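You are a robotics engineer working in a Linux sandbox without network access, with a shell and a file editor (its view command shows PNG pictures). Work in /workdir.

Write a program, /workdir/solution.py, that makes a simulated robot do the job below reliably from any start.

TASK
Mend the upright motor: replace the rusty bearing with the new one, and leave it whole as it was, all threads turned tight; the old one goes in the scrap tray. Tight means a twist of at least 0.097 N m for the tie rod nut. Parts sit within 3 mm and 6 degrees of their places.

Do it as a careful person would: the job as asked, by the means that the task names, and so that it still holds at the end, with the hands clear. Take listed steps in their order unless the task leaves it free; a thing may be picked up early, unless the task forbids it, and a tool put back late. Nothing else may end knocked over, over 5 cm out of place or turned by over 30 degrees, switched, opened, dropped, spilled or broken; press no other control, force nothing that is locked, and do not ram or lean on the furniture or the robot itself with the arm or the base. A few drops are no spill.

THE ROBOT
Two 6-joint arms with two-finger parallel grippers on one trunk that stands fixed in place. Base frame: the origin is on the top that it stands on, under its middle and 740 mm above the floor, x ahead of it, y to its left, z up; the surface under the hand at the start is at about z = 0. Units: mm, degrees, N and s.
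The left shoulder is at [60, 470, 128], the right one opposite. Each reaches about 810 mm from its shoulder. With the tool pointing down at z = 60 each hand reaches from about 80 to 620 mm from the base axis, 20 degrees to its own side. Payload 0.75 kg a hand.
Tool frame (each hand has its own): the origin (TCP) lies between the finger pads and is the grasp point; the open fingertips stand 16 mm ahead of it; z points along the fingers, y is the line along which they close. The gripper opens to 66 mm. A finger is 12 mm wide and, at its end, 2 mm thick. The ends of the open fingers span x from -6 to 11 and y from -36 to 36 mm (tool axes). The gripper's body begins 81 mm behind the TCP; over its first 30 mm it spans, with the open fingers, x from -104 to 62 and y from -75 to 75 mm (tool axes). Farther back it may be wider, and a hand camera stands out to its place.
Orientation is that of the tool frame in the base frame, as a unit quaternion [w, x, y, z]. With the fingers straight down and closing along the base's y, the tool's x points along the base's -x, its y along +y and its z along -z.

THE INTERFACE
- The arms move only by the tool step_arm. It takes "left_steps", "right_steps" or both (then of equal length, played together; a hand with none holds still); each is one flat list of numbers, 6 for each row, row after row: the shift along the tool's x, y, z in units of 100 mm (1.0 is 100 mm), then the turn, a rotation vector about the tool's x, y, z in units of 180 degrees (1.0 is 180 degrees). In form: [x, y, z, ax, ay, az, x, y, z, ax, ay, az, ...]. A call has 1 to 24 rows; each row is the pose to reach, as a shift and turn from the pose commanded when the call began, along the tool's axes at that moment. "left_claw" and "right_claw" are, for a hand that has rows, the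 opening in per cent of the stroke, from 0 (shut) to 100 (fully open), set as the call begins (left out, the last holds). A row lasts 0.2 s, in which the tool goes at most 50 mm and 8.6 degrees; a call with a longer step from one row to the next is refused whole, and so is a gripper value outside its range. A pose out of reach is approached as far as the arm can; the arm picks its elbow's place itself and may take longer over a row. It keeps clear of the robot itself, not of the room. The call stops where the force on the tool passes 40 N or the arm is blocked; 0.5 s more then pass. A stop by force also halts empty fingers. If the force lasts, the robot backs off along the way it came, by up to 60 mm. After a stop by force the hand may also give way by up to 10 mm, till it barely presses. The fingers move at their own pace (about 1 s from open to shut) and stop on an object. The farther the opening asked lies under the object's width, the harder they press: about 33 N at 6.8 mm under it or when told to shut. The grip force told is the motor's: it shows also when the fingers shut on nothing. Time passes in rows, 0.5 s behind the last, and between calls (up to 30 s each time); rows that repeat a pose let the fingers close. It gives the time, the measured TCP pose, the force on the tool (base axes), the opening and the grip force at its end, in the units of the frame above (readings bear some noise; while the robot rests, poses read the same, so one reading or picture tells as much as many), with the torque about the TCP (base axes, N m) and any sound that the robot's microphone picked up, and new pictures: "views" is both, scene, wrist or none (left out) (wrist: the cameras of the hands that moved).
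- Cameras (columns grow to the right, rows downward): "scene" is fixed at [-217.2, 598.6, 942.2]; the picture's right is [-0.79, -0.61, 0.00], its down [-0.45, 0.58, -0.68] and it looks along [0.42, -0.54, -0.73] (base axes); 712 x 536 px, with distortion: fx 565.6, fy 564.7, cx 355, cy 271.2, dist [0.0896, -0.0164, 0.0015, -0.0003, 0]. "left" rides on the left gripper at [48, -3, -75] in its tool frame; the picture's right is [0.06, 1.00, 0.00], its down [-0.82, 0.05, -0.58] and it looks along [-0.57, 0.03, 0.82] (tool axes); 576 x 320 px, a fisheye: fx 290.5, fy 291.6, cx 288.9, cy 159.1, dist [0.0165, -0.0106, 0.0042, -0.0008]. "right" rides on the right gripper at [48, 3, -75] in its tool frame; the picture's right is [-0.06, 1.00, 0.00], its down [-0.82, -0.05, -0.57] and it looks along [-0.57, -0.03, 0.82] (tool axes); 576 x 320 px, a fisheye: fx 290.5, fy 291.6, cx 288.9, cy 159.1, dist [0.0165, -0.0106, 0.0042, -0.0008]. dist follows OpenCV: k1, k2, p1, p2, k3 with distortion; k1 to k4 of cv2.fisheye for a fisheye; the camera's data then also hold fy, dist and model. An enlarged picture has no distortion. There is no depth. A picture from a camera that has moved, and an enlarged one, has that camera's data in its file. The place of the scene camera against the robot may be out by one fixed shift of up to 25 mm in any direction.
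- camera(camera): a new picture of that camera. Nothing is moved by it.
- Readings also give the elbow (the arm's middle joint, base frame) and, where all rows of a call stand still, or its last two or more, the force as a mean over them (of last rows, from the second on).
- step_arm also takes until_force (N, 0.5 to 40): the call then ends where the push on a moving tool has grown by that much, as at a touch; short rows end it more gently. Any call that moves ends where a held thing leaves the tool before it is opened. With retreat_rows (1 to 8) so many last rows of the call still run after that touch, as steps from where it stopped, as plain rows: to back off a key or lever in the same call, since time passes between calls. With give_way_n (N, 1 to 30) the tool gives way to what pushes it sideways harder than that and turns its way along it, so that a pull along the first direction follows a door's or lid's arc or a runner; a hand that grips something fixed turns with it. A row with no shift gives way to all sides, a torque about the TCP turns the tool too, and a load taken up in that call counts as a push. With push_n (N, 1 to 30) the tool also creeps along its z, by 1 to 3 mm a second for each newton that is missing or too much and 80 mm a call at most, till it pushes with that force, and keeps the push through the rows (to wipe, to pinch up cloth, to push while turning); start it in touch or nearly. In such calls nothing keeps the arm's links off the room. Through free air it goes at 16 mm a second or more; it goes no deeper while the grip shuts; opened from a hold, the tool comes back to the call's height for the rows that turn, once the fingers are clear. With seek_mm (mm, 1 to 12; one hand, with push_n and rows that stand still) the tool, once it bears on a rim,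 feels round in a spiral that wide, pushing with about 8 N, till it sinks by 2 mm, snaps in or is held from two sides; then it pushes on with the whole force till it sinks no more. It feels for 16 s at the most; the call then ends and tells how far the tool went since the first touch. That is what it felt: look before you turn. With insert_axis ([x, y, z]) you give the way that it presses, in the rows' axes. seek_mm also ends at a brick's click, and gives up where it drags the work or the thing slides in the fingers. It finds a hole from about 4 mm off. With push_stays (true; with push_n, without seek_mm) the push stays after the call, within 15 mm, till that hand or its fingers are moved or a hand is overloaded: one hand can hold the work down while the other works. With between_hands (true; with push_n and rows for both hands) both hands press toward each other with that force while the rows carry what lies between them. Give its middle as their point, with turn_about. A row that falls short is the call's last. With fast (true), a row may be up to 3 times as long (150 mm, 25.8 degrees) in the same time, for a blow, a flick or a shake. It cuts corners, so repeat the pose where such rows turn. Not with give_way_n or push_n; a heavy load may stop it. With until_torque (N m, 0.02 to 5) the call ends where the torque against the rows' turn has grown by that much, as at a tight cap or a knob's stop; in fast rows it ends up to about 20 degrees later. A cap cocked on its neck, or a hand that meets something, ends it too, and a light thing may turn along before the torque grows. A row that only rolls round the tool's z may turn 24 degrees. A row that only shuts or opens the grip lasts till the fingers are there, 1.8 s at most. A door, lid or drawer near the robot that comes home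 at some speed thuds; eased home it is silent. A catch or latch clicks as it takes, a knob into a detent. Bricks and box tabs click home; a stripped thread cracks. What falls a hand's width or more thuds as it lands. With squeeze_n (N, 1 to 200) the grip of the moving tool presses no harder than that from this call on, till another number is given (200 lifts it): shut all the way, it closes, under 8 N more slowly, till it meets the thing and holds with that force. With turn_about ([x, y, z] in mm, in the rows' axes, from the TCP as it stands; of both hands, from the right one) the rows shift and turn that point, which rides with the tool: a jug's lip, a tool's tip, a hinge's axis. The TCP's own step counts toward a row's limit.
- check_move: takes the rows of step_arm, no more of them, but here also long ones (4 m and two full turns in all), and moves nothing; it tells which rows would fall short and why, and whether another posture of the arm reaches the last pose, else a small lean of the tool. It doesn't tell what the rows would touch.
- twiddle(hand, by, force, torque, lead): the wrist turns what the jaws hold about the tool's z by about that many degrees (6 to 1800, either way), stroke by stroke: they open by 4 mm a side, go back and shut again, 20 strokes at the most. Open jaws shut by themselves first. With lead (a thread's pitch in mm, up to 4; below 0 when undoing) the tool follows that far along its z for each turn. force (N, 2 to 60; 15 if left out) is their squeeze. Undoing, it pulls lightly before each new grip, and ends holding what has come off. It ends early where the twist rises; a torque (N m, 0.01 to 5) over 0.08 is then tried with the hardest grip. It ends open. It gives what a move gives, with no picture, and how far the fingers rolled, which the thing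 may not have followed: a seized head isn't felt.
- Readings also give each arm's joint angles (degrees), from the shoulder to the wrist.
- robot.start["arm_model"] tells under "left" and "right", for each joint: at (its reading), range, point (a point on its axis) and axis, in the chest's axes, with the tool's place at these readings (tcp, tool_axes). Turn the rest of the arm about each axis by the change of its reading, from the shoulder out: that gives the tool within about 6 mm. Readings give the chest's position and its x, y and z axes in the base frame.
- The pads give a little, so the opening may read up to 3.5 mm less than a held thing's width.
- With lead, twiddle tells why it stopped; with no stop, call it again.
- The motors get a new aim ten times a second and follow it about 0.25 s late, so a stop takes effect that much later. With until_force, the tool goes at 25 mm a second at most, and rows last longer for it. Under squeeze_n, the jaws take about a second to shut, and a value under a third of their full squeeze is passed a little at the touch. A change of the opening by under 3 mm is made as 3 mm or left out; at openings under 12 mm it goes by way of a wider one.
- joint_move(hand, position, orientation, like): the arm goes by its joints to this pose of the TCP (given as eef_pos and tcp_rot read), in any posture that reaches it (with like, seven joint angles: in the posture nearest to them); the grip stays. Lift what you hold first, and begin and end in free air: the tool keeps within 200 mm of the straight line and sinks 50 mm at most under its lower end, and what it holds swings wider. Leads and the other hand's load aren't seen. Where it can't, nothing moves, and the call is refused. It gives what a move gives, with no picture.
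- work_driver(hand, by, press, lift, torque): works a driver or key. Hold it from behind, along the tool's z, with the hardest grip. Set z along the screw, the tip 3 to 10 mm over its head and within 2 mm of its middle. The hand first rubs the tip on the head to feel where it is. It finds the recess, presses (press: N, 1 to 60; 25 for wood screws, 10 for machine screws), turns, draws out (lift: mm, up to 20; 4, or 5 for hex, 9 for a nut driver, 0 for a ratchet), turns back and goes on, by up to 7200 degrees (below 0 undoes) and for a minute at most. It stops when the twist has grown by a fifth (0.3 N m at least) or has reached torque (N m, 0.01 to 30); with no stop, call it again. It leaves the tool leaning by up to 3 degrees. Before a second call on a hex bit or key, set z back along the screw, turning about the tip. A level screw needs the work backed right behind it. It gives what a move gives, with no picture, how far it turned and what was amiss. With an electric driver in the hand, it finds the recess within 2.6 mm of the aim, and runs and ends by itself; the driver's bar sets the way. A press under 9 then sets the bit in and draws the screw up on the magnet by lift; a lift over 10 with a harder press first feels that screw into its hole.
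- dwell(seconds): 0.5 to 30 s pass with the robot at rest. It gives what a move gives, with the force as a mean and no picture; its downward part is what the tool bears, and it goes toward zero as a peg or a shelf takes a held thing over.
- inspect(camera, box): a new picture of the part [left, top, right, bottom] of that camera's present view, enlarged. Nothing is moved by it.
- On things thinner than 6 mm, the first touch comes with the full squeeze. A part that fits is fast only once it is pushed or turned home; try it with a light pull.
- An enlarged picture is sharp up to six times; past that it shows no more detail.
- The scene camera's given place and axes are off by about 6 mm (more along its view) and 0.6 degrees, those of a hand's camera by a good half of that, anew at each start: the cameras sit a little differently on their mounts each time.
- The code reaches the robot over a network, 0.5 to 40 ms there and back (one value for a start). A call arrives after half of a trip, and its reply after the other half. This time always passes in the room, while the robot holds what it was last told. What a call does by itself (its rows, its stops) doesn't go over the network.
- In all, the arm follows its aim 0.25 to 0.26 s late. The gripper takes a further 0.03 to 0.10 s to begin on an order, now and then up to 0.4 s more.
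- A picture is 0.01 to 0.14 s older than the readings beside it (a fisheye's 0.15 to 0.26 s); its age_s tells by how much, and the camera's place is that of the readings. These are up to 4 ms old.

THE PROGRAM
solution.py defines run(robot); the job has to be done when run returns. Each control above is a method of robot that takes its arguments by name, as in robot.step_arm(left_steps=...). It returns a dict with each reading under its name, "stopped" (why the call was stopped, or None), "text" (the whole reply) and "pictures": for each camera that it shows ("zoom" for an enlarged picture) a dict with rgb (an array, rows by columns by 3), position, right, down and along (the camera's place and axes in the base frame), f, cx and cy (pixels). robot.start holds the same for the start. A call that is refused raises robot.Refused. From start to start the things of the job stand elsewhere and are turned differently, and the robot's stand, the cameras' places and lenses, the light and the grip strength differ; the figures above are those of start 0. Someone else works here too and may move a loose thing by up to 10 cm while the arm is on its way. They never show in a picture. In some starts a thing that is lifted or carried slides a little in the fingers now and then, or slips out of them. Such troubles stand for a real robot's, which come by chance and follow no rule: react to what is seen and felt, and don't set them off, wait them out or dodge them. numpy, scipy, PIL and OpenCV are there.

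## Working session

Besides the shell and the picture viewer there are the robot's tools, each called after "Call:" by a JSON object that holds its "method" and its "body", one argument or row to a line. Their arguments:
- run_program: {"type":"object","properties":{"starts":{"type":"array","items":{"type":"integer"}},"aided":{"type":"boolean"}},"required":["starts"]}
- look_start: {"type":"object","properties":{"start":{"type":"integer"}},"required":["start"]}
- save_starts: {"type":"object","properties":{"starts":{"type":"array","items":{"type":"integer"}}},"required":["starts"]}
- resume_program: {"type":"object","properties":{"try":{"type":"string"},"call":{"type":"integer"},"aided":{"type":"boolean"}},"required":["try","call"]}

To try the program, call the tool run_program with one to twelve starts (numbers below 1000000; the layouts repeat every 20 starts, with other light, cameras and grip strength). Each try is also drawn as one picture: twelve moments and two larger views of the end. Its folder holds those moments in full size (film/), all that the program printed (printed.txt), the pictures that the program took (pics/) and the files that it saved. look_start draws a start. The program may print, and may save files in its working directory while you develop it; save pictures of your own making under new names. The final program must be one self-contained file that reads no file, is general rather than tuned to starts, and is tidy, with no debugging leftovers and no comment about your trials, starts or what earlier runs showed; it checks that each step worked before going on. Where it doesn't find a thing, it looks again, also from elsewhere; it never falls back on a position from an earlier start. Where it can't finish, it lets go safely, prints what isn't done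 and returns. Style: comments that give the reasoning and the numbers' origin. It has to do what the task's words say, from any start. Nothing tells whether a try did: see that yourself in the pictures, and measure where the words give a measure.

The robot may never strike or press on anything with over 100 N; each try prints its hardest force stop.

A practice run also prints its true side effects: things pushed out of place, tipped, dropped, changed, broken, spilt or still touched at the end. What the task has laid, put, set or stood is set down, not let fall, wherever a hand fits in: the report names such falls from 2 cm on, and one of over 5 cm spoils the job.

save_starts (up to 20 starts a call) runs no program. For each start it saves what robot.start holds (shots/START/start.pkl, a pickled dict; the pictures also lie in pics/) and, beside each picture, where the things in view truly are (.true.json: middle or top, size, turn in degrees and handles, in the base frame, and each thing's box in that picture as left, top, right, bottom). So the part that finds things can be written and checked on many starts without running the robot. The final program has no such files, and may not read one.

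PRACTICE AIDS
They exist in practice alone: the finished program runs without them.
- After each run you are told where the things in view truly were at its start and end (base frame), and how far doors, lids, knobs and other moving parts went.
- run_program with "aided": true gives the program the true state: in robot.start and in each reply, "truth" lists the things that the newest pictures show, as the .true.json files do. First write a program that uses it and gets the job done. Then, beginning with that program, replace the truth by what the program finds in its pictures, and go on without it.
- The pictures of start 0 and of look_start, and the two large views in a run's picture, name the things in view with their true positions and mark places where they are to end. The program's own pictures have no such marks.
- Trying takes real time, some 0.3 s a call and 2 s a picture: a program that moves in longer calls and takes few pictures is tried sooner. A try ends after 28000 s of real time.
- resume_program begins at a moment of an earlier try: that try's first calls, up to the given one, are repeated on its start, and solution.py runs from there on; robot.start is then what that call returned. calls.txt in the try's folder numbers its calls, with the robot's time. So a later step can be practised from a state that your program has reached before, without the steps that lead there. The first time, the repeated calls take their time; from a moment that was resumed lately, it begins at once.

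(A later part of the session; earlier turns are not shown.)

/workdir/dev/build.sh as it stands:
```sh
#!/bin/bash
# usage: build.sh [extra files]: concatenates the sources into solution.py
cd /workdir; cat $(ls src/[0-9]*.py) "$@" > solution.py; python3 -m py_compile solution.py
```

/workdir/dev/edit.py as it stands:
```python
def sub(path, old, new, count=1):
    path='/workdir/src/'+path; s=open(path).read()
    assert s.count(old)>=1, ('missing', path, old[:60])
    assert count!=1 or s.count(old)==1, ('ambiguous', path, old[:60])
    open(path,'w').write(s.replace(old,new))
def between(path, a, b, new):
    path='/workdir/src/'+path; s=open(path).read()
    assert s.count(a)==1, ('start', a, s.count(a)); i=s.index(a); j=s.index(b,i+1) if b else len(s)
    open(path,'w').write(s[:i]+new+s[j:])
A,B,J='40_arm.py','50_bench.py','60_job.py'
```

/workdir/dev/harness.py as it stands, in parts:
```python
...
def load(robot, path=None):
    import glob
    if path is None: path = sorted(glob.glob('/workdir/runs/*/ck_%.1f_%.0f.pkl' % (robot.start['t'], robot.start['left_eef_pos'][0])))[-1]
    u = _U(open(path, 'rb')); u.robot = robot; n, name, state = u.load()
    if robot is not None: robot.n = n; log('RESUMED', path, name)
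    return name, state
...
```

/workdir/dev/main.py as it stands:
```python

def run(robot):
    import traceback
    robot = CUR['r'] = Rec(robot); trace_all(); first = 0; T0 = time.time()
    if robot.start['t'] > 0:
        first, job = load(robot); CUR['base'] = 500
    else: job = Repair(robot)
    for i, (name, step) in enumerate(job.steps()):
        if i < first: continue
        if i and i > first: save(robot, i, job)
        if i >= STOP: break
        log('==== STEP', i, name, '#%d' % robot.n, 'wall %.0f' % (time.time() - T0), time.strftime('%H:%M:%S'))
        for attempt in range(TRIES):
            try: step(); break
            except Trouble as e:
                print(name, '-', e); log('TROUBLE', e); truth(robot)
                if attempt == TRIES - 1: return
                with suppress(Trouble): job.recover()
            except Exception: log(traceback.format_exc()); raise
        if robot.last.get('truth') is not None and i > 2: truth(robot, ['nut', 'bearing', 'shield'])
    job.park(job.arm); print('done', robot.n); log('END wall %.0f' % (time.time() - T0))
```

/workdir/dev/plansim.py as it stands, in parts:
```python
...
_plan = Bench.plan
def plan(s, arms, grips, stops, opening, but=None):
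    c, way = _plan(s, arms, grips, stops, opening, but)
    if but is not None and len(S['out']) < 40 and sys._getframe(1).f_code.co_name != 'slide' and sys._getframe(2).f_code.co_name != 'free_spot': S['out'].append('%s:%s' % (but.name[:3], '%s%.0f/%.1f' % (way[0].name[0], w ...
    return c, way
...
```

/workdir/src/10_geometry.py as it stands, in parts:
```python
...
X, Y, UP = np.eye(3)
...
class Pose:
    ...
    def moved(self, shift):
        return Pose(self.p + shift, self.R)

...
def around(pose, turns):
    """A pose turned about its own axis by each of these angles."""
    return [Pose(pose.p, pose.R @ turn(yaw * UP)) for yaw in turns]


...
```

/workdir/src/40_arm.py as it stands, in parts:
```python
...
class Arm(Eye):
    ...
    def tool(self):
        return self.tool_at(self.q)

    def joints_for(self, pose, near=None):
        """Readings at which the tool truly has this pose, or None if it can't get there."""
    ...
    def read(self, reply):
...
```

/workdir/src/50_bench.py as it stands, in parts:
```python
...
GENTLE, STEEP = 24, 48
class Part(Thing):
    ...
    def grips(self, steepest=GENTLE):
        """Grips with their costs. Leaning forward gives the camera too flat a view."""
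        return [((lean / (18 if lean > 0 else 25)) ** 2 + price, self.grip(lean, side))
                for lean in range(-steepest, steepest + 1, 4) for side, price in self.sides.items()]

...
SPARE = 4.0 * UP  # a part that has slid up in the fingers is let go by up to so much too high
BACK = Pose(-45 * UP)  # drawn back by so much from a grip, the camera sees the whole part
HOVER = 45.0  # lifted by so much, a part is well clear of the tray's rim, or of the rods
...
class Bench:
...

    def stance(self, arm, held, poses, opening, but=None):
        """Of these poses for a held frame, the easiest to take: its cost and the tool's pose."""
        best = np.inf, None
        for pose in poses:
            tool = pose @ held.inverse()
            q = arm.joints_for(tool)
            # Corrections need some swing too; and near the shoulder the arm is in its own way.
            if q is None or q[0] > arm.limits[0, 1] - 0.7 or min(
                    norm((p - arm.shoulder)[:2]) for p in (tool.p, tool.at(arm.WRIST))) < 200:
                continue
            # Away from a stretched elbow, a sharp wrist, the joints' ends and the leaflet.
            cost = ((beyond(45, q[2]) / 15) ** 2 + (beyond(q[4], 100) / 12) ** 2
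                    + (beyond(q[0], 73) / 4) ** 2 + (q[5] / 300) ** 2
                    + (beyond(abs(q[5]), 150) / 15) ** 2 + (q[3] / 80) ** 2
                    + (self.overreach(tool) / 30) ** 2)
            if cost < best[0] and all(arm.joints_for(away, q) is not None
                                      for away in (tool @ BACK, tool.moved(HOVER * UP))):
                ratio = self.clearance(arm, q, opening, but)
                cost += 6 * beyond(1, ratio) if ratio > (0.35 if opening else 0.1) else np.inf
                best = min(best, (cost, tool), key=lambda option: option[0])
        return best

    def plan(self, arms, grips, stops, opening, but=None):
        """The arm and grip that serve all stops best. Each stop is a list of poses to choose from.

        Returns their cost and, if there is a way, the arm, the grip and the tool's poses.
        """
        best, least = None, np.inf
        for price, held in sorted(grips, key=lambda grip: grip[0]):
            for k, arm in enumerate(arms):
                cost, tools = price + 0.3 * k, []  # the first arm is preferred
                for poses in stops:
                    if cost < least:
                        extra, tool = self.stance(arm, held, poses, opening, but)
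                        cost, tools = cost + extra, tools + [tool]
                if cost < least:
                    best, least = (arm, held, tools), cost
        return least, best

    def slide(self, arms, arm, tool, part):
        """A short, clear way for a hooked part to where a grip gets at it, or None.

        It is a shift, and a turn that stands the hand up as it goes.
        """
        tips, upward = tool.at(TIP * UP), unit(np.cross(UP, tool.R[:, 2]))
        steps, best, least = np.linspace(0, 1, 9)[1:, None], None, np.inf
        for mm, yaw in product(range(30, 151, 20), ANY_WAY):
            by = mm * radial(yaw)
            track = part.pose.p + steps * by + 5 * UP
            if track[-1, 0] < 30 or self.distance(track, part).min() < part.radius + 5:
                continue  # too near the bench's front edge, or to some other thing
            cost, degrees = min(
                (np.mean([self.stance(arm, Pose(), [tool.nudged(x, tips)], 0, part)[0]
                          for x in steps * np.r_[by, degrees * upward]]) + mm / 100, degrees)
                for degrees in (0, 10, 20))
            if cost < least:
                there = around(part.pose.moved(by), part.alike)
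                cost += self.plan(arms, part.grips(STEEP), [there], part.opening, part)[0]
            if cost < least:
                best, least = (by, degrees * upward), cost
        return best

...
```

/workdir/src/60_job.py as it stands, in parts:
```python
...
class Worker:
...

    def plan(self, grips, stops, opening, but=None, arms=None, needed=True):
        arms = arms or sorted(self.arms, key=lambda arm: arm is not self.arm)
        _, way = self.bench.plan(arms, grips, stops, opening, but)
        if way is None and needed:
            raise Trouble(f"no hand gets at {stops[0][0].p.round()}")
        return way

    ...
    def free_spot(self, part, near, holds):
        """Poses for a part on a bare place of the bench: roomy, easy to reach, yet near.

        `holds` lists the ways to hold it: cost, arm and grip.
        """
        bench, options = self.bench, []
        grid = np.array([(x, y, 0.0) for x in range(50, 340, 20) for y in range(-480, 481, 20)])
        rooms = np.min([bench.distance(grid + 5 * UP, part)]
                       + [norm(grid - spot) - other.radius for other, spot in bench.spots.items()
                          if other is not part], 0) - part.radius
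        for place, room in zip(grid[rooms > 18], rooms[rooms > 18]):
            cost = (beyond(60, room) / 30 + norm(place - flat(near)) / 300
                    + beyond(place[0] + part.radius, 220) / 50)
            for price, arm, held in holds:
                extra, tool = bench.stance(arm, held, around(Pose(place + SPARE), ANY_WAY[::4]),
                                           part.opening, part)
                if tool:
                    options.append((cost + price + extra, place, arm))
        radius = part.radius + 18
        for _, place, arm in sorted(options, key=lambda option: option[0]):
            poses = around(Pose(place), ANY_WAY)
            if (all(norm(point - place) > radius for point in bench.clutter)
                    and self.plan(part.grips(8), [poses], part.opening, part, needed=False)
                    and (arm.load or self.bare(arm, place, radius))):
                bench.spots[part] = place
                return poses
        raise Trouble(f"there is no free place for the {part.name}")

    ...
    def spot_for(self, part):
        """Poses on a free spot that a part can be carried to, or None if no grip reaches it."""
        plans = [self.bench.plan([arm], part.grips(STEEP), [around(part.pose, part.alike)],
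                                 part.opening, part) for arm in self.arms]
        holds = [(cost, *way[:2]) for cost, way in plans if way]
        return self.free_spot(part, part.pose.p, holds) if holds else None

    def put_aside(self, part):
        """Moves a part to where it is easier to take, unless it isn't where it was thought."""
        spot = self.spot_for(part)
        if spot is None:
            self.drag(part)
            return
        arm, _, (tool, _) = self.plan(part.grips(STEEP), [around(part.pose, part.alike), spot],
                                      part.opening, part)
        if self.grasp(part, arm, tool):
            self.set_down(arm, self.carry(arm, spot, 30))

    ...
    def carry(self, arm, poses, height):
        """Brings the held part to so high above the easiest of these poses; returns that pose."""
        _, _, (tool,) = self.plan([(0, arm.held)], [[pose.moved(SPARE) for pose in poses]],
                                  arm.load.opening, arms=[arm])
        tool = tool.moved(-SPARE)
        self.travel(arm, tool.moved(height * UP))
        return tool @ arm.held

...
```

```bash
cd /workdir; python3 - <<'EOF'
exec(open('/workdir/dev/edit.py').read())
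sub(B, """            if cost < best[0] and all(arm.joints_for(away, q) is not None
                                      for away in (tool @ BACK, tool.moved(HOVER * UP))):
""", """            if cost < best[0] and all(arm.joints_for(away, q) is not None
                                      for away in (tool @ BACK, tool.moved(rise * UP))):
""")
sub(B, '''    def stance(self, arm, held, poses, opening, but=None):
        """Of these poses for a held frame, the easiest to take: its cost and the tool's pose."""
''', '''    def stance(self, arm, held, poses, opening, but=None, rise=0.0):
        """Of these poses for a held frame, the easiest to take: its cost and the tool's pose.

        From there the hand must be able to draw back, and to go straight up by `rise`.
        """
''')
sub(B, "    def plan(self, arms, grips, stops, opening, but=None):", "    def plan(self, arms, grips, stops, opening, but=None, rise=0.0):")
sub(B, "self.stance(arm, held, poses, opening, but)\n", "self.stance(arm, held, poses, opening, but, rise)\n")
sub(J, """    def plan(self, grips, stops, opening, but=None, arms=None, needed=True):
        arms = arms or sorted(self.arms, key=lambda arm: arm is not self.arm)
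        _, way = self.bench.plan(arms, grips, stops, opening, but)
""", """    def plan(self, grips, stops, opening, but=None, arms=None, rise=0.0, needed=True):
        arms = arms or sorted(self.arms, key=lambda arm: arm is not self.arm)
        _, way = self.bench.plan(arms, grips, stops, opening, but, rise)
""")
sub(J, """                            part.opening, part, needed=False)
            if way is None:""", """                            part.opening, part, rise=HOVER + 10, needed=False)
            if way is None:""")
sub(J, """        arm, _, (tool, _) = self.plan(part.grips(STEEP), [around(part.pose, part.alike), spot],
                                      part.opening, part)
""", """        arm, _, (tool, _) = self.plan(part.grips(STEEP), [around(part.pose, part.alike), spot],
                                      part.opening, part, rise=HOVER)
""")
sub(J, """                                  arm.load.opening, arms=[arm])
""", """                                  arm.load.opening, arms=[arm], rise=height - SPARE[2])
""")
sub(J, """        plans = [self.bench.plan([arm], part.grips(STEEP), [around(part.pose, part.alike)],
                                 part.opening, part) for arm in self.arms]""", """        plans = [self.bench.plan([arm], part.grips(STEEP), [around(part.pose, part.alike)],
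                                 part.opening, part, HOVER) for arm in self.arms]""")
sub(J, """                                           part.opening, part)
                if tool:""", """                                           part.opening, part, HOVER)
                if tool:""")
sub(B, """                cost += self.plan(arms, part.grips(STEEP), [there], part.opening, part)[0]""", """                cost += self.plan(arms, part.grips(STEEP), [there], part.opening, part, HOVER)[0]""")
s=open('/workdir/dev/plansim.py').read()
s=s.replace("def plan(s, arms, grips, stops, opening, but=None):\n    c, way = _plan(s, arms, grips, stops, opening, but)","def plan(s, arms, grips, stops, opening, but=None, rise=0):\n    c, way = _plan(s, arms, grips, stops, opening, but, rise)")
open('/workdir/dev/plansim.py','w').write(s)
EOF
(python3 dev/plansim.py 0 0 1 2 3 4 5 6 7 8 9 > /tmp/a.txt &  python3 dev/plansim.py 0 10 11 12 13 14 15 16 17 18 19 > /tmp/b.txt; wait); cat /tmp/a.txt /tmp/b.txt
```

```text
 0 ok leaf(172, 'take the end shield off', array([212., 298.,  27.])) cpu13 | end:l0/0.1 end:r16/1.4 bare[210 300] fir:l0/0.0 bare[210 -40] sec:l0/0.0 bare[250 -60] end:l0/0.1 end:r16/1.4 bare[210 300] end:l0/0.1 rus:r16/1.1 new:- new:- new:r40/5.7 bare[  90 -240] new:r40/6.2 new:r16/0.7 new:l0/0.0 end:l0/0.1 fir:l0/0.0 fir:l0/0.0 sec:l4/0.3 sec:l0/0.0
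 1 ok leaf(55, 'put the new bearing on', array([265., 172.,  14.])) cpu18 | end:r0/0.1 end:l16/1.4 bare[130 140] fir:l0/0.1 bare[210  40] sec:r0/0.3 bare[ 130 -240] end:r0/0.1 end:l16/1.4 bare[130 180] end:l16/1.4 rus:r4/0.4 new:- new:r36/4.8 new:- bare[270 180] new:r36/9.1 new:l16/2.1 new:r0/0.0 end:l20/1.8 fir:l4/0.2 fir:l0/0.1 sec:r0/0.3 sec:r0/0.0
 2 ok leaf(136, 'take the first nut off', array([250., 400.,  17.])) cpu70 | end:l0/0.1 end:r16/1.4 bare[210 300] fir:l0/0.0 bare[250 400] sec:l0/0.0 bare[130 220] end:l0/0.1 end:r16/1.4 bare[ 110 -240] end:r16/1.4 rus:l0/1.2 new:- new:- new:- new:r50/6.9 DRAG[82. 72.]>[ 82. -78.] new:r24/1.4 new:l0/0.0 end:r20/1.8 fir:l0/1.0 fir:l0/0.0 sec:l0/0.9 sec:l0/0.0
 3 ok leaf(107, 'take the first nut off', array([230., -80.,  17.])) cpu13 | end:l8/0.2 end:r16/0.6 bare[150 260] fir:l1/0.8 bare[230 -80] sec:r7/23.1 bare[ 190 -120] end:l8/0.2 end:r16/0.6 bare[150 260] end:l8/0.2 rus:r16/1.0 new:r16/0.7 new:l8/0.2 end:l8/0.2 fir:l4/0.3 fir:l1/0.8 sec:r12/0.8 sec:r7/22.3
 4 ok leaf(57, 'take the first nut off', array([197., -46., 186.])) cpu17 | end:l8/0.2 end:r16/0.6 bare[150 260] fir:l1/0.8 bare[230 -80] sec:r7/23.1 bare[ 170 -120] end:l8/0.2 end:r16/0.6 bare[150 260] end:l8/0.2 rus:r16/1.0 new:- new:- new:r44/5.8 bare[ 130 -100] new:r44/7.4 new:r16/0.7 new:l8/0.2 end:l8/0.2 fir:l4/0.3 fir:l1/0.8 sec:r12/0.8 sec:r7/22.3
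 5 ok leaf(118, 'take the end shield off', array([212., 298.,  27.])) cpu12 | end:l0/0.1 end:r16/1.4 bare[210 300] fir:l0/0.0 bare[210 -60] sec:l0/0.0 bare[130 220] end:l0/0.1 end:r16/1.4 bare[210 300] end:l0/0.1 rus:r16/1.0 new:l4/3.5 new:l0/0.0 end:l0/0.1 fir:l0/0.1 fir:l0/0.0 sec:l0/0.9 sec:l0/0.0
 6 ok leaf(99, 'take the end shield off', array([212., 298.,  27.])) cpu12 | end:l0/0.1 end:r16/1.4 bare[210 300] fir:l0/0.0 bare[210 -80] sec:l0/0.0 bare[130 220] end:l0/0.1 end:r16/1.4 bare[210 300] end:l0/0.1 rus:r16/1.2 new:l4/0.4 new:l0/0.0 end:l0/0.1 fir:l4/0.1 fir:l0/0.0 sec:l0/0.9 sec:l0/0.0
 7 ok leaf(72, 'take the end shield off', array([212., 298.,  27.])) cpu12 | end:l0/0.1 end:r16/1.4 bare[210 300] fir:l0/0.0 bare[210 -60] sec:l0/0.0 bare[130 220] end:l0/0.1 end:r16/1.4 bare[210 300] end:l0/0.1 rus:r16/1.2 new:r16/0.8 new:l0/0.0 end:l0/0.1 fir:l0/0.1 fir:l0/0.0 sec:l0/0.9 sec:l0/0.0
 8 ok leaf(81, 'take the end shield off', array([212., 298.,  27.])) cpu12 | end:l0/0.1 end:r16/1.4 bare[210 300] fir:l0/0.0 bare[210 -40] sec:l0/0.0 bare[130 220] end:l0/0.1 end:r16/1.4 bare[210 300] end:l0/0.1 rus:r16/1.1 new:r24/1.8 new:l0/0.0 end:l0/0.1 fir:l8/1.3 fir:l0/0.0 sec:l0/0.9 sec:l0/0.0
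 9 ok leaf(32, 'take the second nut off', array([210., 320.,  17.])) cpu16 | end:l0/0.1 end:r16/1.4 bare[210 300]NO bare[190 300]NO bare[  90 -260] fir:l0/0.3 bare[170 260] sec:l0/0.0 bare[210 320] end:l0/0.1 end:r16/1.4 bare[  90 -260] end:r16/1.4 rus:r16/0.8 new:- new:- new:r40/5.9 bare[ 230 -340] new:r40/6.5 new:r16/0.9 new:l0/0.0 end:r20/1.9 fir:l0/0.3 fir:l0/0.0 sec:l0/0.0 sec:l0/0.0
10 ok leaf(78, 'take the end shield off', array([212., 298.,  27.])) cpu12 | end:l0/0.1 end:r16/1.4 bare[210 300] fir:l0/0.0 bare[250 -80] sec:l0/0.0 bare[130 220] end:l0/0.1 end:r16/1.4 bare[210 300] end:l0/0.1 rus:r16/1.2 new:l0/0.3 new:l0/0.0 end:l0/0.1 fir:l4/0.4 fir:l0/0.0 sec:l0/0.9 sec:l0/0.0
11 ok leaf(129, 'take the first nut off', array([210., 320.,  17.])) cpu11 | end:r0/0.1 end:l0/0.1 bare[130 220] fir:l0/0.0 bare[210 320] sec:r0/0.3 bare[ 130 -280] end:r0/0.1 end:l0/0.1 bare[130 220] end:l4/0.1 rus:r0/0.3 new:r24/1.3 new:r0/0.0 end:l4/0.4 fir:l0/0.0 fir:l0/0.0 sec:r0/0.3 sec:r0/0.0
12 ok leaf(130, 'take the first nut off', array([230., 360.,  17.])) cpu12 | end:l0/0.1 end:r0/0.3 bare[150 260] fir:l0/0.0 bare[230 360] sec:l0/0.1 bare[250 220] end:l0/0.1 end:r0/0.3 bare[130 260] end:l0/0.1 rus:r4/0.6 new:r20/0.9 new:l0/0.0 end:l0/0.1 fir:l0/0.2 fir:l0/0.0 sec:l4/0.4 sec:l0/0.1
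13 ok leaf(121, 'take the second nut off', array([250., 220.,  17.])) cpu12 | end:l0/0.1 end:r0/0.3 bare[150 260] fir:l0/0.0 bare[230 360] sec:l0/0.1 bare[250 220] end:l0/0.1 end:r0/0.3 bare[130 260] end:l0/0.1 rus:r4/0.5 new:r4/0.1 new:l0/0.0 end:l0/0.1 fir:l0/0.2 fir:l0/0.0 sec:l4/0.4 sec:l0/0.1
14 ok leaf(33, 'take the first nut off', array([250., 400.,  17.])) cpu12 | end:l0/0.1 end:r16/1.4 bare[210 300] fir:l0/0.0 bare[250 400] sec:l0/0.0 bare[130 220] end:l0/0.1 end:r16/1.4 bare[  90 -240] end:r16/1.4 rus:r16/0.8 new:r24/1.6 new:l0/0.0 end:r20/1.9 fir:l0/1.0 fir:l0/0.0 sec:l0/0.9 sec:l0/0.0
15 ok leaf(76, 'take the end shield off', array([212., 298.,  27.])) cpu11 | end:l0/0.1 end:r16/1.4 bare[210 300] fir:l0/0.0 bare[210 -60] sec:l0/0.0 bare[130 220] end:l0/0.1 end:r16/1.4 bare[210 300] end:l0/0.1 rus:r16/1.2 new:r16/0.9 new:l0/0.0 end:l0/0.1 fir:l0/0.1 fir:l0/0.0 sec:l0/0.9 sec:l0/0.0
16 ok leaf(72, 'take the end shield off', array([212., 298.,  27.])) cpu10 | end:l0/0.1 end:r16/1.4 bare[210 300] fir:l0/0.0 bare[210 -40] sec:l0/0.0 bare[210 -80] end:l0/0.1 end:r16/1.4 bare[210 300] end:l0/0.1 rus:r16/1.2 new:r16/0.7 new:l0/0.0 end:l0/0.1 fir:l0/0.0 fir:l0/0.0 sec:l4/0.1 sec:l0/0.0
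17 ok leaf(69, 'take the end shield off', array([213., 297.,  27.])) cpu12 | end:l4/0.1 end:r24/2.0 bare[210 300] fir:l0/0.0 bare[210 -60] sec:l6/17.3 bare[210 -20] end:l4/0.1 end:r24/2.0 bare[210 300] end:l4/0.1 rus:r20/2.1 new:r20/1.1 new:l4/0.1 end:l4/0.1 fir:l0/0.1 fir:l0/0.0 sec:l12/0.3 sec:l6/16.5
18 ok leaf(135, 'take the end shield off', array([212., 298.,  27.])) cpu11 | end:l0/0.1 end:r20/1.5 bare[210 300] fir:l0/0.0 bare[210 -40] sec:l0/0.0 bare[210 -80] end:l0/0.1 end:r20/1.5 bare[210 300] end:l0/0.1 rus:r16/1.0 new:r24/1.4 new:l0/0.0 end:l0/0.1 fir:l0/0.0 fir:l0/0.0 sec:l0/0.2 sec:l0/0.0
19 ok leaf(104, 'take the end shield off', array([212., 298.,  27.])) cpu14 | end:l0/0.1 end:r16/1.4 bare[210 300] fir:l0/0.0 bare[210 -60] sec:l0/0.0 bare[130 220] end:l0/0.1 end:r16/1.4 bare[210 300] end:l0/0.1 rus:r16/1.2 new:- new:- new:r32/2.1 bare[ 110 -220] new:r32/2.1 new:r16/0.7 new:l0/0.0 end:l0/0.1 fir:l0/0.1 fir:l0/0.0 sec:l0/0.9 sec:l0/0.0
```

```bash
cd /workdir; echo "STOP, TRIES = 99, 3" > dev/opt.py; dev/build.sh dev/harness.py dev/trace.py dev/opt.py dev/main.py; rm -rf src_035; cp -r src src_035; df -h /workdir | tail -1
```

```text
/dev/vda        252G  5.4G   76G   7% /
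```

Call:
{"method": "run_program", "body": {
  "starts": [0,1,2,3,5,6,8,9,12,14,17,19],
  "aided": true
}}

```text
start 0: the program ran to its end; ended at 1056 s after 817 calls; force stops 1, the hardest at 45 N; side effects: none; picture: runs/035_start0/film.png
truly, at the start (base frame, mm): ribbed end shield middle [200.0, 100.0, 139.0], turned -90.0 degrees; new bearing middle [27.0, -95.0, 6.0], turned -101.0 degrees; tie rod nut middle [200.0, 168.0, 142.0], turned -90.0 degrees; tie rod nut middle [200.0, 32.0, 142.0], turned -90.0 degrees; scrap tray top [213.0, -157.0, 4.0], turned -52.0 degrees; scrap tray middle [213.0, -157.0, 16.0], turned -52.0 degrees; leaflet middle [567.0, 304.0, 133.0], turned -88.0 degrees
truly, at the end (base frame, mm): ribbed end shield middle [200.0, 100.0, 139.0], turned -90.0 degrees; tie rod nut middle [200.0, 168.0, 141.0], turned -21.0 degrees; tie rod nut middle [200.0, 32.0, 141.0], turned -14.0 degrees; rusty bearing middle [214.0, -155.0, 10.0], turned -128.0 degrees; scrap tray top [214.0, -155.0, 4.0], turned -53.0 degrees; leaflet middle [567.0, 304.0, 133.0], turned -88.0 degrees; scrap tray middle [214.0, -155.0, 16.0], turned -53.0 degrees
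done 817

start 1: the program ran to its end; ended at 1094 s after 792 calls; force stops 1, the hardest at 45 N; side effects: none; picture: runs/035_start1/film.png
truly, at the start (base frame, mm): ribbed end shield middle [200.0, -100.0, 139.0], turned -90.0 degrees; new bearing middle [52.0, -149.0, 6.0], turned -102.0 degrees; tie rod nut middle [200.0, -32.0, 142.0], turned -90.0 degrees; tie rod nut middle [200.0, -168.0, 142.0], turned -90.0 degrees; scrap tray top [222.0, -324.0, 4.0], turned -5.0 degrees; scrap tray middle [222.0, -324.0, 16.0], turned -5.0 degrees; leaflet middle [460.0, 180.0, 133.0], turned -104.0 degrees
truly, at the end (base frame, mm): ribbed end shield middle [200.0, -100.0, 139.0], turned -90.0 degrees; tie rod nut middle [200.0, -32.0, 141.0], turned -32.0 degrees; tie rod nut middle [200.0, -168.0, 141.0], turned -41.0 degrees; rusty bearing middle [222.0, -324.0, 10.0], turned -125.0 degrees; scrap tray top [222.0, -324.0, 4.0], turned -5.0 degrees; scrap tray middle [222.0, -324.0, 16.0], turned -5.0 degrees; leaflet middle [460.0, 180.0, 133.0], turned -104.0 degrees
done 792

start 2: the program ran to its end; ended at 1163 s after 829 calls; force stops 0; side effects: none; picture: runs/035_start2/film.png
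truly, at the start (base frame, mm): ribbed end shield middle [200.0, 100.0, 139.0], turned -90.0 degrees; new bearing middle [82.0, 72.0, 6.0], turned 79.0 degrees; tie rod nut middle [200.0, 168.0, 142.0], turned -90.0 degrees; tie rod nut middle [200.0, 32.0, 142.0], turned -90.0 degrees; scrap tray top [251.0, -85.0, 4.0], turned -165.0 degrees; leaflet middle [510.0, 430.0, 133.0], turned -90.0 degrees
truly, at the end (base frame, mm): ribbed end shield middle [200.0, 100.0, 139.0], turned -90.0 degrees; tie rod nut middle [200.0, 168.0, 141.0], turned -36.0 degrees; tie rod nut middle [200.0, 32.0, 141.0], turned 41.0 degrees; rusty bearing middle [222.0, -93.0, 10.0], turned -165.0 degrees; scrap tray top [251.0, -86.0, 4.0], turned -165.0 degrees; leaflet middle [510.0, 430.0, 133.0], turned -90.0 degrees
put the new bearing on - the right arm was stopped: stopped in row 5 (right hand): the held thing left the tool; the commanded pose is now the measured one
done 829

start 3: the program ran to its end; ended at 1007 s after 747 calls; force stops 0; side effects: none; picture: runs/035_start3/film.png
truly, at the start (base frame, mm): ribbed end shield middle [150.0, 50.0, 139.0], turned -90.0 degrees; new bearing middle [132.0, -89.0, 6.0], turned -54.0 degrees; tie rod nut middle [150.0, 118.0, 142.0], turned -90.0 degrees; tie rod nut middle [150.0, -18.0, 142.0], turned -90.0 degrees; scrap tray top [200.0, -250.0, 4.0], turned -90.0 degrees; scrap tray middle [200.0, -250.0, 16.0], turned -90.0 degrees; leaflet middle [481.0, 256.0, 133.0], turned -93.0 degrees
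truly, at the end (base frame, mm): ribbed end shield middle [150.0, 50.0, 139.0], turned -90.0 degrees; tie rod nut middle [150.0, 118.0, 141.0], turned -152.0 degrees; tie rod nut middle [150.0, -18.0, 141.0], turned 27.0 degrees; rusty bearing middle [201.0, -219.0, 10.0], turned 0.0 degrees; scrap tray top [200.0, -250.0, 4.0], turned -90.0 degrees; leaflet middle [481.0, 256.0, 133.0], turned -93.0 degrees; scrap tray middle [200.0, -250.0, 16.0], turned -90.0 degrees
done 747

start 5: the program ran to its end; ended at 987 s after 767 calls; force stops 1, the hardest at 44 N; side effects: none; picture: runs/035_start5/film.png
truly, at the start (base frame, mm): ribbed end shield middle [200.0, 100.0, 139.0], turned -90.0 degrees; new bearing middle [293.0, -49.0, 6.0], turned 24.0 degrees; tie rod nut middle [200.0, 168.0, 142.0], turned -90.0 degrees; tie rod nut middle [200.0, 32.0, 142.0], turned -90.0 degrees; scrap tray top [153.0, -210.0, 4.0], turned -174.0 degrees; leaflet middle [515.0, 328.0, 133.0], turned -104.0 degrees; scrap tray middle [153.0, -210.0, 16.0], turned -174.0 degrees
truly, at the end (base frame, mm): ribbed end shield middle [200.0, 100.0, 139.0], turned -90.0 degrees; tie rod nut middle [200.0, 168.0, 141.0], turned -14.0 degrees; tie rod nut middle [200.0, 32.0, 141.0], turned 44.0 degrees; rusty bearing middle [154.0, -209.0, 10.0], turned 59.0 degrees; scrap tray top [154.0, -208.0, 4.0], turned -174.0 degrees; leaflet middle [515.0, 328.0, 133.0], turned -104.0 degrees; scrap tray middle [154.0, -208.0, 16.0], turned -174.0 degrees
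put the rusty bearing in the scrap tray - the right arm was stopped: stopped in row 13 (right hand): the held thing left the tool; the commanded pose is now the measured one
done 767

start 6: the program ran to its end; ended at 1011 s after 763 calls; force stops 1, the hardest at 46 N; side effects: none; picture: runs/035_start6/film.png
truly, at the start (base frame, mm): ribbed end shield middle [200.0, 100.0, 139.0], turned -90.0 degrees; new bearing middle [221.0, -35.0, 6.0], turned 42.0 degrees; tie rod nut middle [200.0, 168.0, 142.0], turned -90.0 degrees; tie rod nut middle [200.0, 32.0, 142.0], turned -90.0 degrees; scrap tray top [250.0, -200.0, 4.0], turned -90.0 degrees; leaflet middle [479.0, 272.0, 133.0], turned -104.0 degrees; scrap tray middle [250.0, -200.0, 16.0], turned -90.0 degrees
truly, at the end (base frame, mm): ribbed end shield middle [200.0, 100.0, 139.0], turned -90.0 degrees; tie rod nut middle [200.0, 168.0, 141.0], turned 41.0 degrees; tie rod nut middle [200.0, 32.0, 141.0], turned -32.0 degrees; rusty bearing middle [231.0, -201.0, 10.0], turned 150.0 degrees; scrap tray top [248.0, -202.0, 4.0], turned -90.0 degrees; leaflet middle [479.0, 272.0, 133.0], turned -104.0 degrees; scrap tray middle [248.0, -202.0, 16.0], turned -90.0 degrees
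done 763

start 8: the program ran to its end; ended at 1035 s after 787 calls; force stops 1, the hardest at 45 N; side effects: none; picture: runs/035_start8/film.png
truly, at the start (base frame, mm): ribbed end shield middle [200.0, 100.0, 139.0], turned -90.0 degrees; new bearing middle [69.0, -78.0, 6.0], turned -169.0 degrees; tie rod nut middle [200.0, 168.0, 142.0], turned -90.0 degrees; tie rod nut middle [200.0, 32.0, 142.0], turned -90.0 degrees; scrap tray top [219.0, -143.0, 4.0], turned -97.0 degrees; scrap tray middle [219.0, -143.0, 16.0], turned -97.0 degrees; leaflet middle [444.0, 422.0, 133.0], turned -76.0 degrees
truly, at the end (base frame, mm): ribbed end shield middle [200.0, 100.0, 139.0], turned -90.0 degrees; tie rod nut middle [200.0, 168.0, 141.0], turned -76.0 degrees; tie rod nut middle [200.0, 32.0, 141.0], turned -17.0 degrees; rusty bearing middle [220.0, -144.0, 10.0], turned 142.0 degrees; scrap tray top [219.0, -143.0, 4.0], turned -97.0 degrees; leaflet middle [444.0, 422.0, 133.0], turned -76.0 degrees; scrap tray middle [219.0, -143.0, 16.0], turned -97.0 degrees
put the end shield on - the left arm was stopped: stopped in row 7 (left hand): the held thing left the tool; the commanded pose is now the measured one
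done 787

start 9: the program ran to its end; ended at 1200 s after 890 calls; force stops 1, the hardest at 44 N; side effects: none; picture: runs/035_start9/film.png
truly, at the start (base frame, mm): ribbed end shield middle [200.0, 100.0, 139.0], turned -90.0 degrees; new bearing middle [15.0, -113.0, 6.0], turned -19.0 degrees; tie rod nut middle [200.0, 168.0, 142.0], turned -90.0 degrees; tie rod nut middle [200.0, 32.0, 142.0], turned -90.0 degrees; scrap tray top [225.0, -129.0, 4.0], turned 70.0 degrees; scrap tray middle [225.0, -129.0, 16.0], turned 70.0 degrees; leaflet middle [393.0, 489.0, 133.0], turned -95.0 degrees
truly, at the end (base frame, mm): ribbed end shield middle [200.0, 100.0, 139.0], turned -91.0 degrees; tie rod nut middle [200.0, 168.0, 141.0], turned -76.0 degrees; tie rod nut middle [200.0, 32.0, 141.0], turned -15.0 degrees; rusty bearing middle [217.0, -156.0, 10.0], turned -126.0 degrees; scrap tray top [226.0, -128.0, 4.0], turned 70.0 degrees; leaflet middle [393.0, 489.0, 133.0], turned -95.0 degrees; scrap tray middle [226.0, -128.0, 16.0], turned 70.0 degrees
put the new bearing on - the right arm was stopped: stopped in row 4 (right hand): the held thing left the tool; the commanded pose is now the measured one
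done 890

start 12: the program ran to its end; ended at 1023 s after 788 calls; force stops 0; side effects: none; picture: runs/035_start12/film.png
truly, at the start (base frame, mm): ribbed end shield middle [200.0, 50.0, 139.0], turned -90.0 degrees; new bearing middle [88.0, -122.0, 6.0], turned -111.0 degrees; tie rod nut middle [200.0, 118.0, 142.0], turned -90.0 degrees; tie rod nut middle [200.0, -18.0, 142.0], turned -90.0 degrees; scrap tray top [248.0, -126.0, 4.0], turned 62.0 degrees; scrap tray middle [248.0, -126.0, 16.0], turned 62.0 degrees; leaflet middle [501.0, 328.0, 133.0], turned -85.0 degrees
truly, at the end (base frame, mm): ribbed end shield middle [200.0, 50.0, 139.0], turned -90.0 degrees; tie rod nut middle [200.0, 118.0, 141.0], turned -79.0 degrees; tie rod nut middle [200.0, -18.0, 141.0], turned 44.0 degrees; rusty bearing middle [249.0, -126.0, 10.0], turned 122.0 degrees; scrap tray top [248.0, -126.0, 4.0], turned 62.0 degrees; leaflet middle [501.0, 328.0, 133.0], turned -85.0 degrees; scrap tray middle [248.0, -126.0, 16.0], turned 62.0 degrees
done 788

start 14: the program ran to its end; ended at 1130 s after 841 calls; force stops 1, the hardest at 43 N; side effects: none; picture: runs/035_start14/film.png
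truly, at the start (base frame, mm): ribbed end shield middle [200.0, 100.0, 139.0], turned -90.0 degrees; new bearing middle [84.0, -43.0, 6.0], turned -103.0 degrees; tie rod nut middle [200.0, 168.0, 142.0], turned -90.0 degrees; tie rod nut middle [200.0, 32.0, 142.0], turned -90.0 degrees; scrap tray top [244.0, -107.0, 4.0], turned -74.0 degrees; leaflet middle [388.0, 444.0, 133.0], turned -72.0 degrees
truly, at the end (base frame, mm): ribbed end shield middle [200.0, 100.0, 139.0], turned -90.0 degrees; tie rod nut middle [200.0, 168.0, 141.0], turned -17.0 degrees; tie rod nut middle [200.0, 32.0, 141.0], turned -53.0 degrees; rusty bearing middle [246.0, -107.0, 10.0], turned 151.0 degrees; scrap tray top [244.0, -107.0, 4.0], turned -74.0 degrees; leaflet middle [388.0, 444.0, 133.0], turned -72.0 degrees; scrap tray middle [244.0, -107.0, 16.0], turned -74.0 degrees
done 841

start 17: the program ran to its end; ended at 1149 s after 848 calls; force stops 1, the hardest at 44 N; side effects: none; picture: runs/035_start17/film.png
truly, at the start (base frame, mm): ribbed end shield middle [150.0, 100.0, 139.0], turned -90.0 degrees; new bearing middle [112.0, -71.0, 6.0], turned 71.0 degrees; tie rod nut middle [150.0, 168.0, 142.0], turned -90.0 degrees; tie rod nut middle [150.0, 32.0, 142.0], turned -90.0 degrees; scrap tray top [200.0, -200.0, 4.0], turned -90.0 degrees; scrap tray middle [200.0, -200.0, 16.0], turned -90.0 degrees; leaflet middle [447.0, 373.0, 133.0], turned -85.0 degrees
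truly, at the end (base frame, mm): ribbed end shield middle [150.0, 100.0, 139.0], turned -90.0 degrees; tie rod nut middle [150.0, 168.0, 141.0], turned 41.0 degrees; tie rod nut middle [150.0, 32.0, 141.0], turned 15.0 degrees; rusty bearing middle [201.0, -199.0, 10.0], turned -180.0 degrees; scrap tray top [200.0, -199.0, 4.0], turned -90.0 degrees; leaflet middle [447.0, 373.0, 133.0], turned -85.0 degrees; scrap tray middle [200.0, -199.0, 16.0], turned -90.0 degrees
screw the second nut tight - the right arm can't reach [136. -18.  19.]
done 848

start 19: the program ran to its end; ended at 1052 s after 781 calls; force stops 1, the hardest at 44 N; side effects: none; picture: runs/035_start19/film.png
truly, at the start (base frame, mm): ribbed end shield middle [200.0, 100.0, 139.0], turned -90.0 degrees; new bearing middle [21.0, -180.0, 6.0], turned -48.0 degrees; tie rod nut middle [200.0, 168.0, 142.0], turned -90.0 degrees; tie rod nut middle [200.0, 32.0, 142.0], turned -90.0 degrees; scrap tray top [250.0, -200.0, 4.0], turned -90.0 degrees; scrap tray middle [250.0, -200.0, 16.0], turned -90.0 degrees; leaflet middle [492.0, 343.0, 133.0], turned -93.0 degrees
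truly, at the end (base frame, mm): ribbed end shield middle [200.0, 100.0, 139.0], turned -90.0 degrees; tie rod nut middle [200.0, 168.0, 141.0], turned -17.0 degrees; tie rod nut middle [200.0, 32.0, 141.0], turned -16.0 degrees; rusty bearing middle [251.0, -200.0, 10.0], turned 165.0 degrees; scrap tray top [250.0, -200.0, 4.0], turned -90.0 degrees; leaflet middle [492.0, 343.0, 133.0], turned -93.0 degrees; scrap tray middle [250.0, -200.0, 16.0], turned -90.0 degrees
done 781
```

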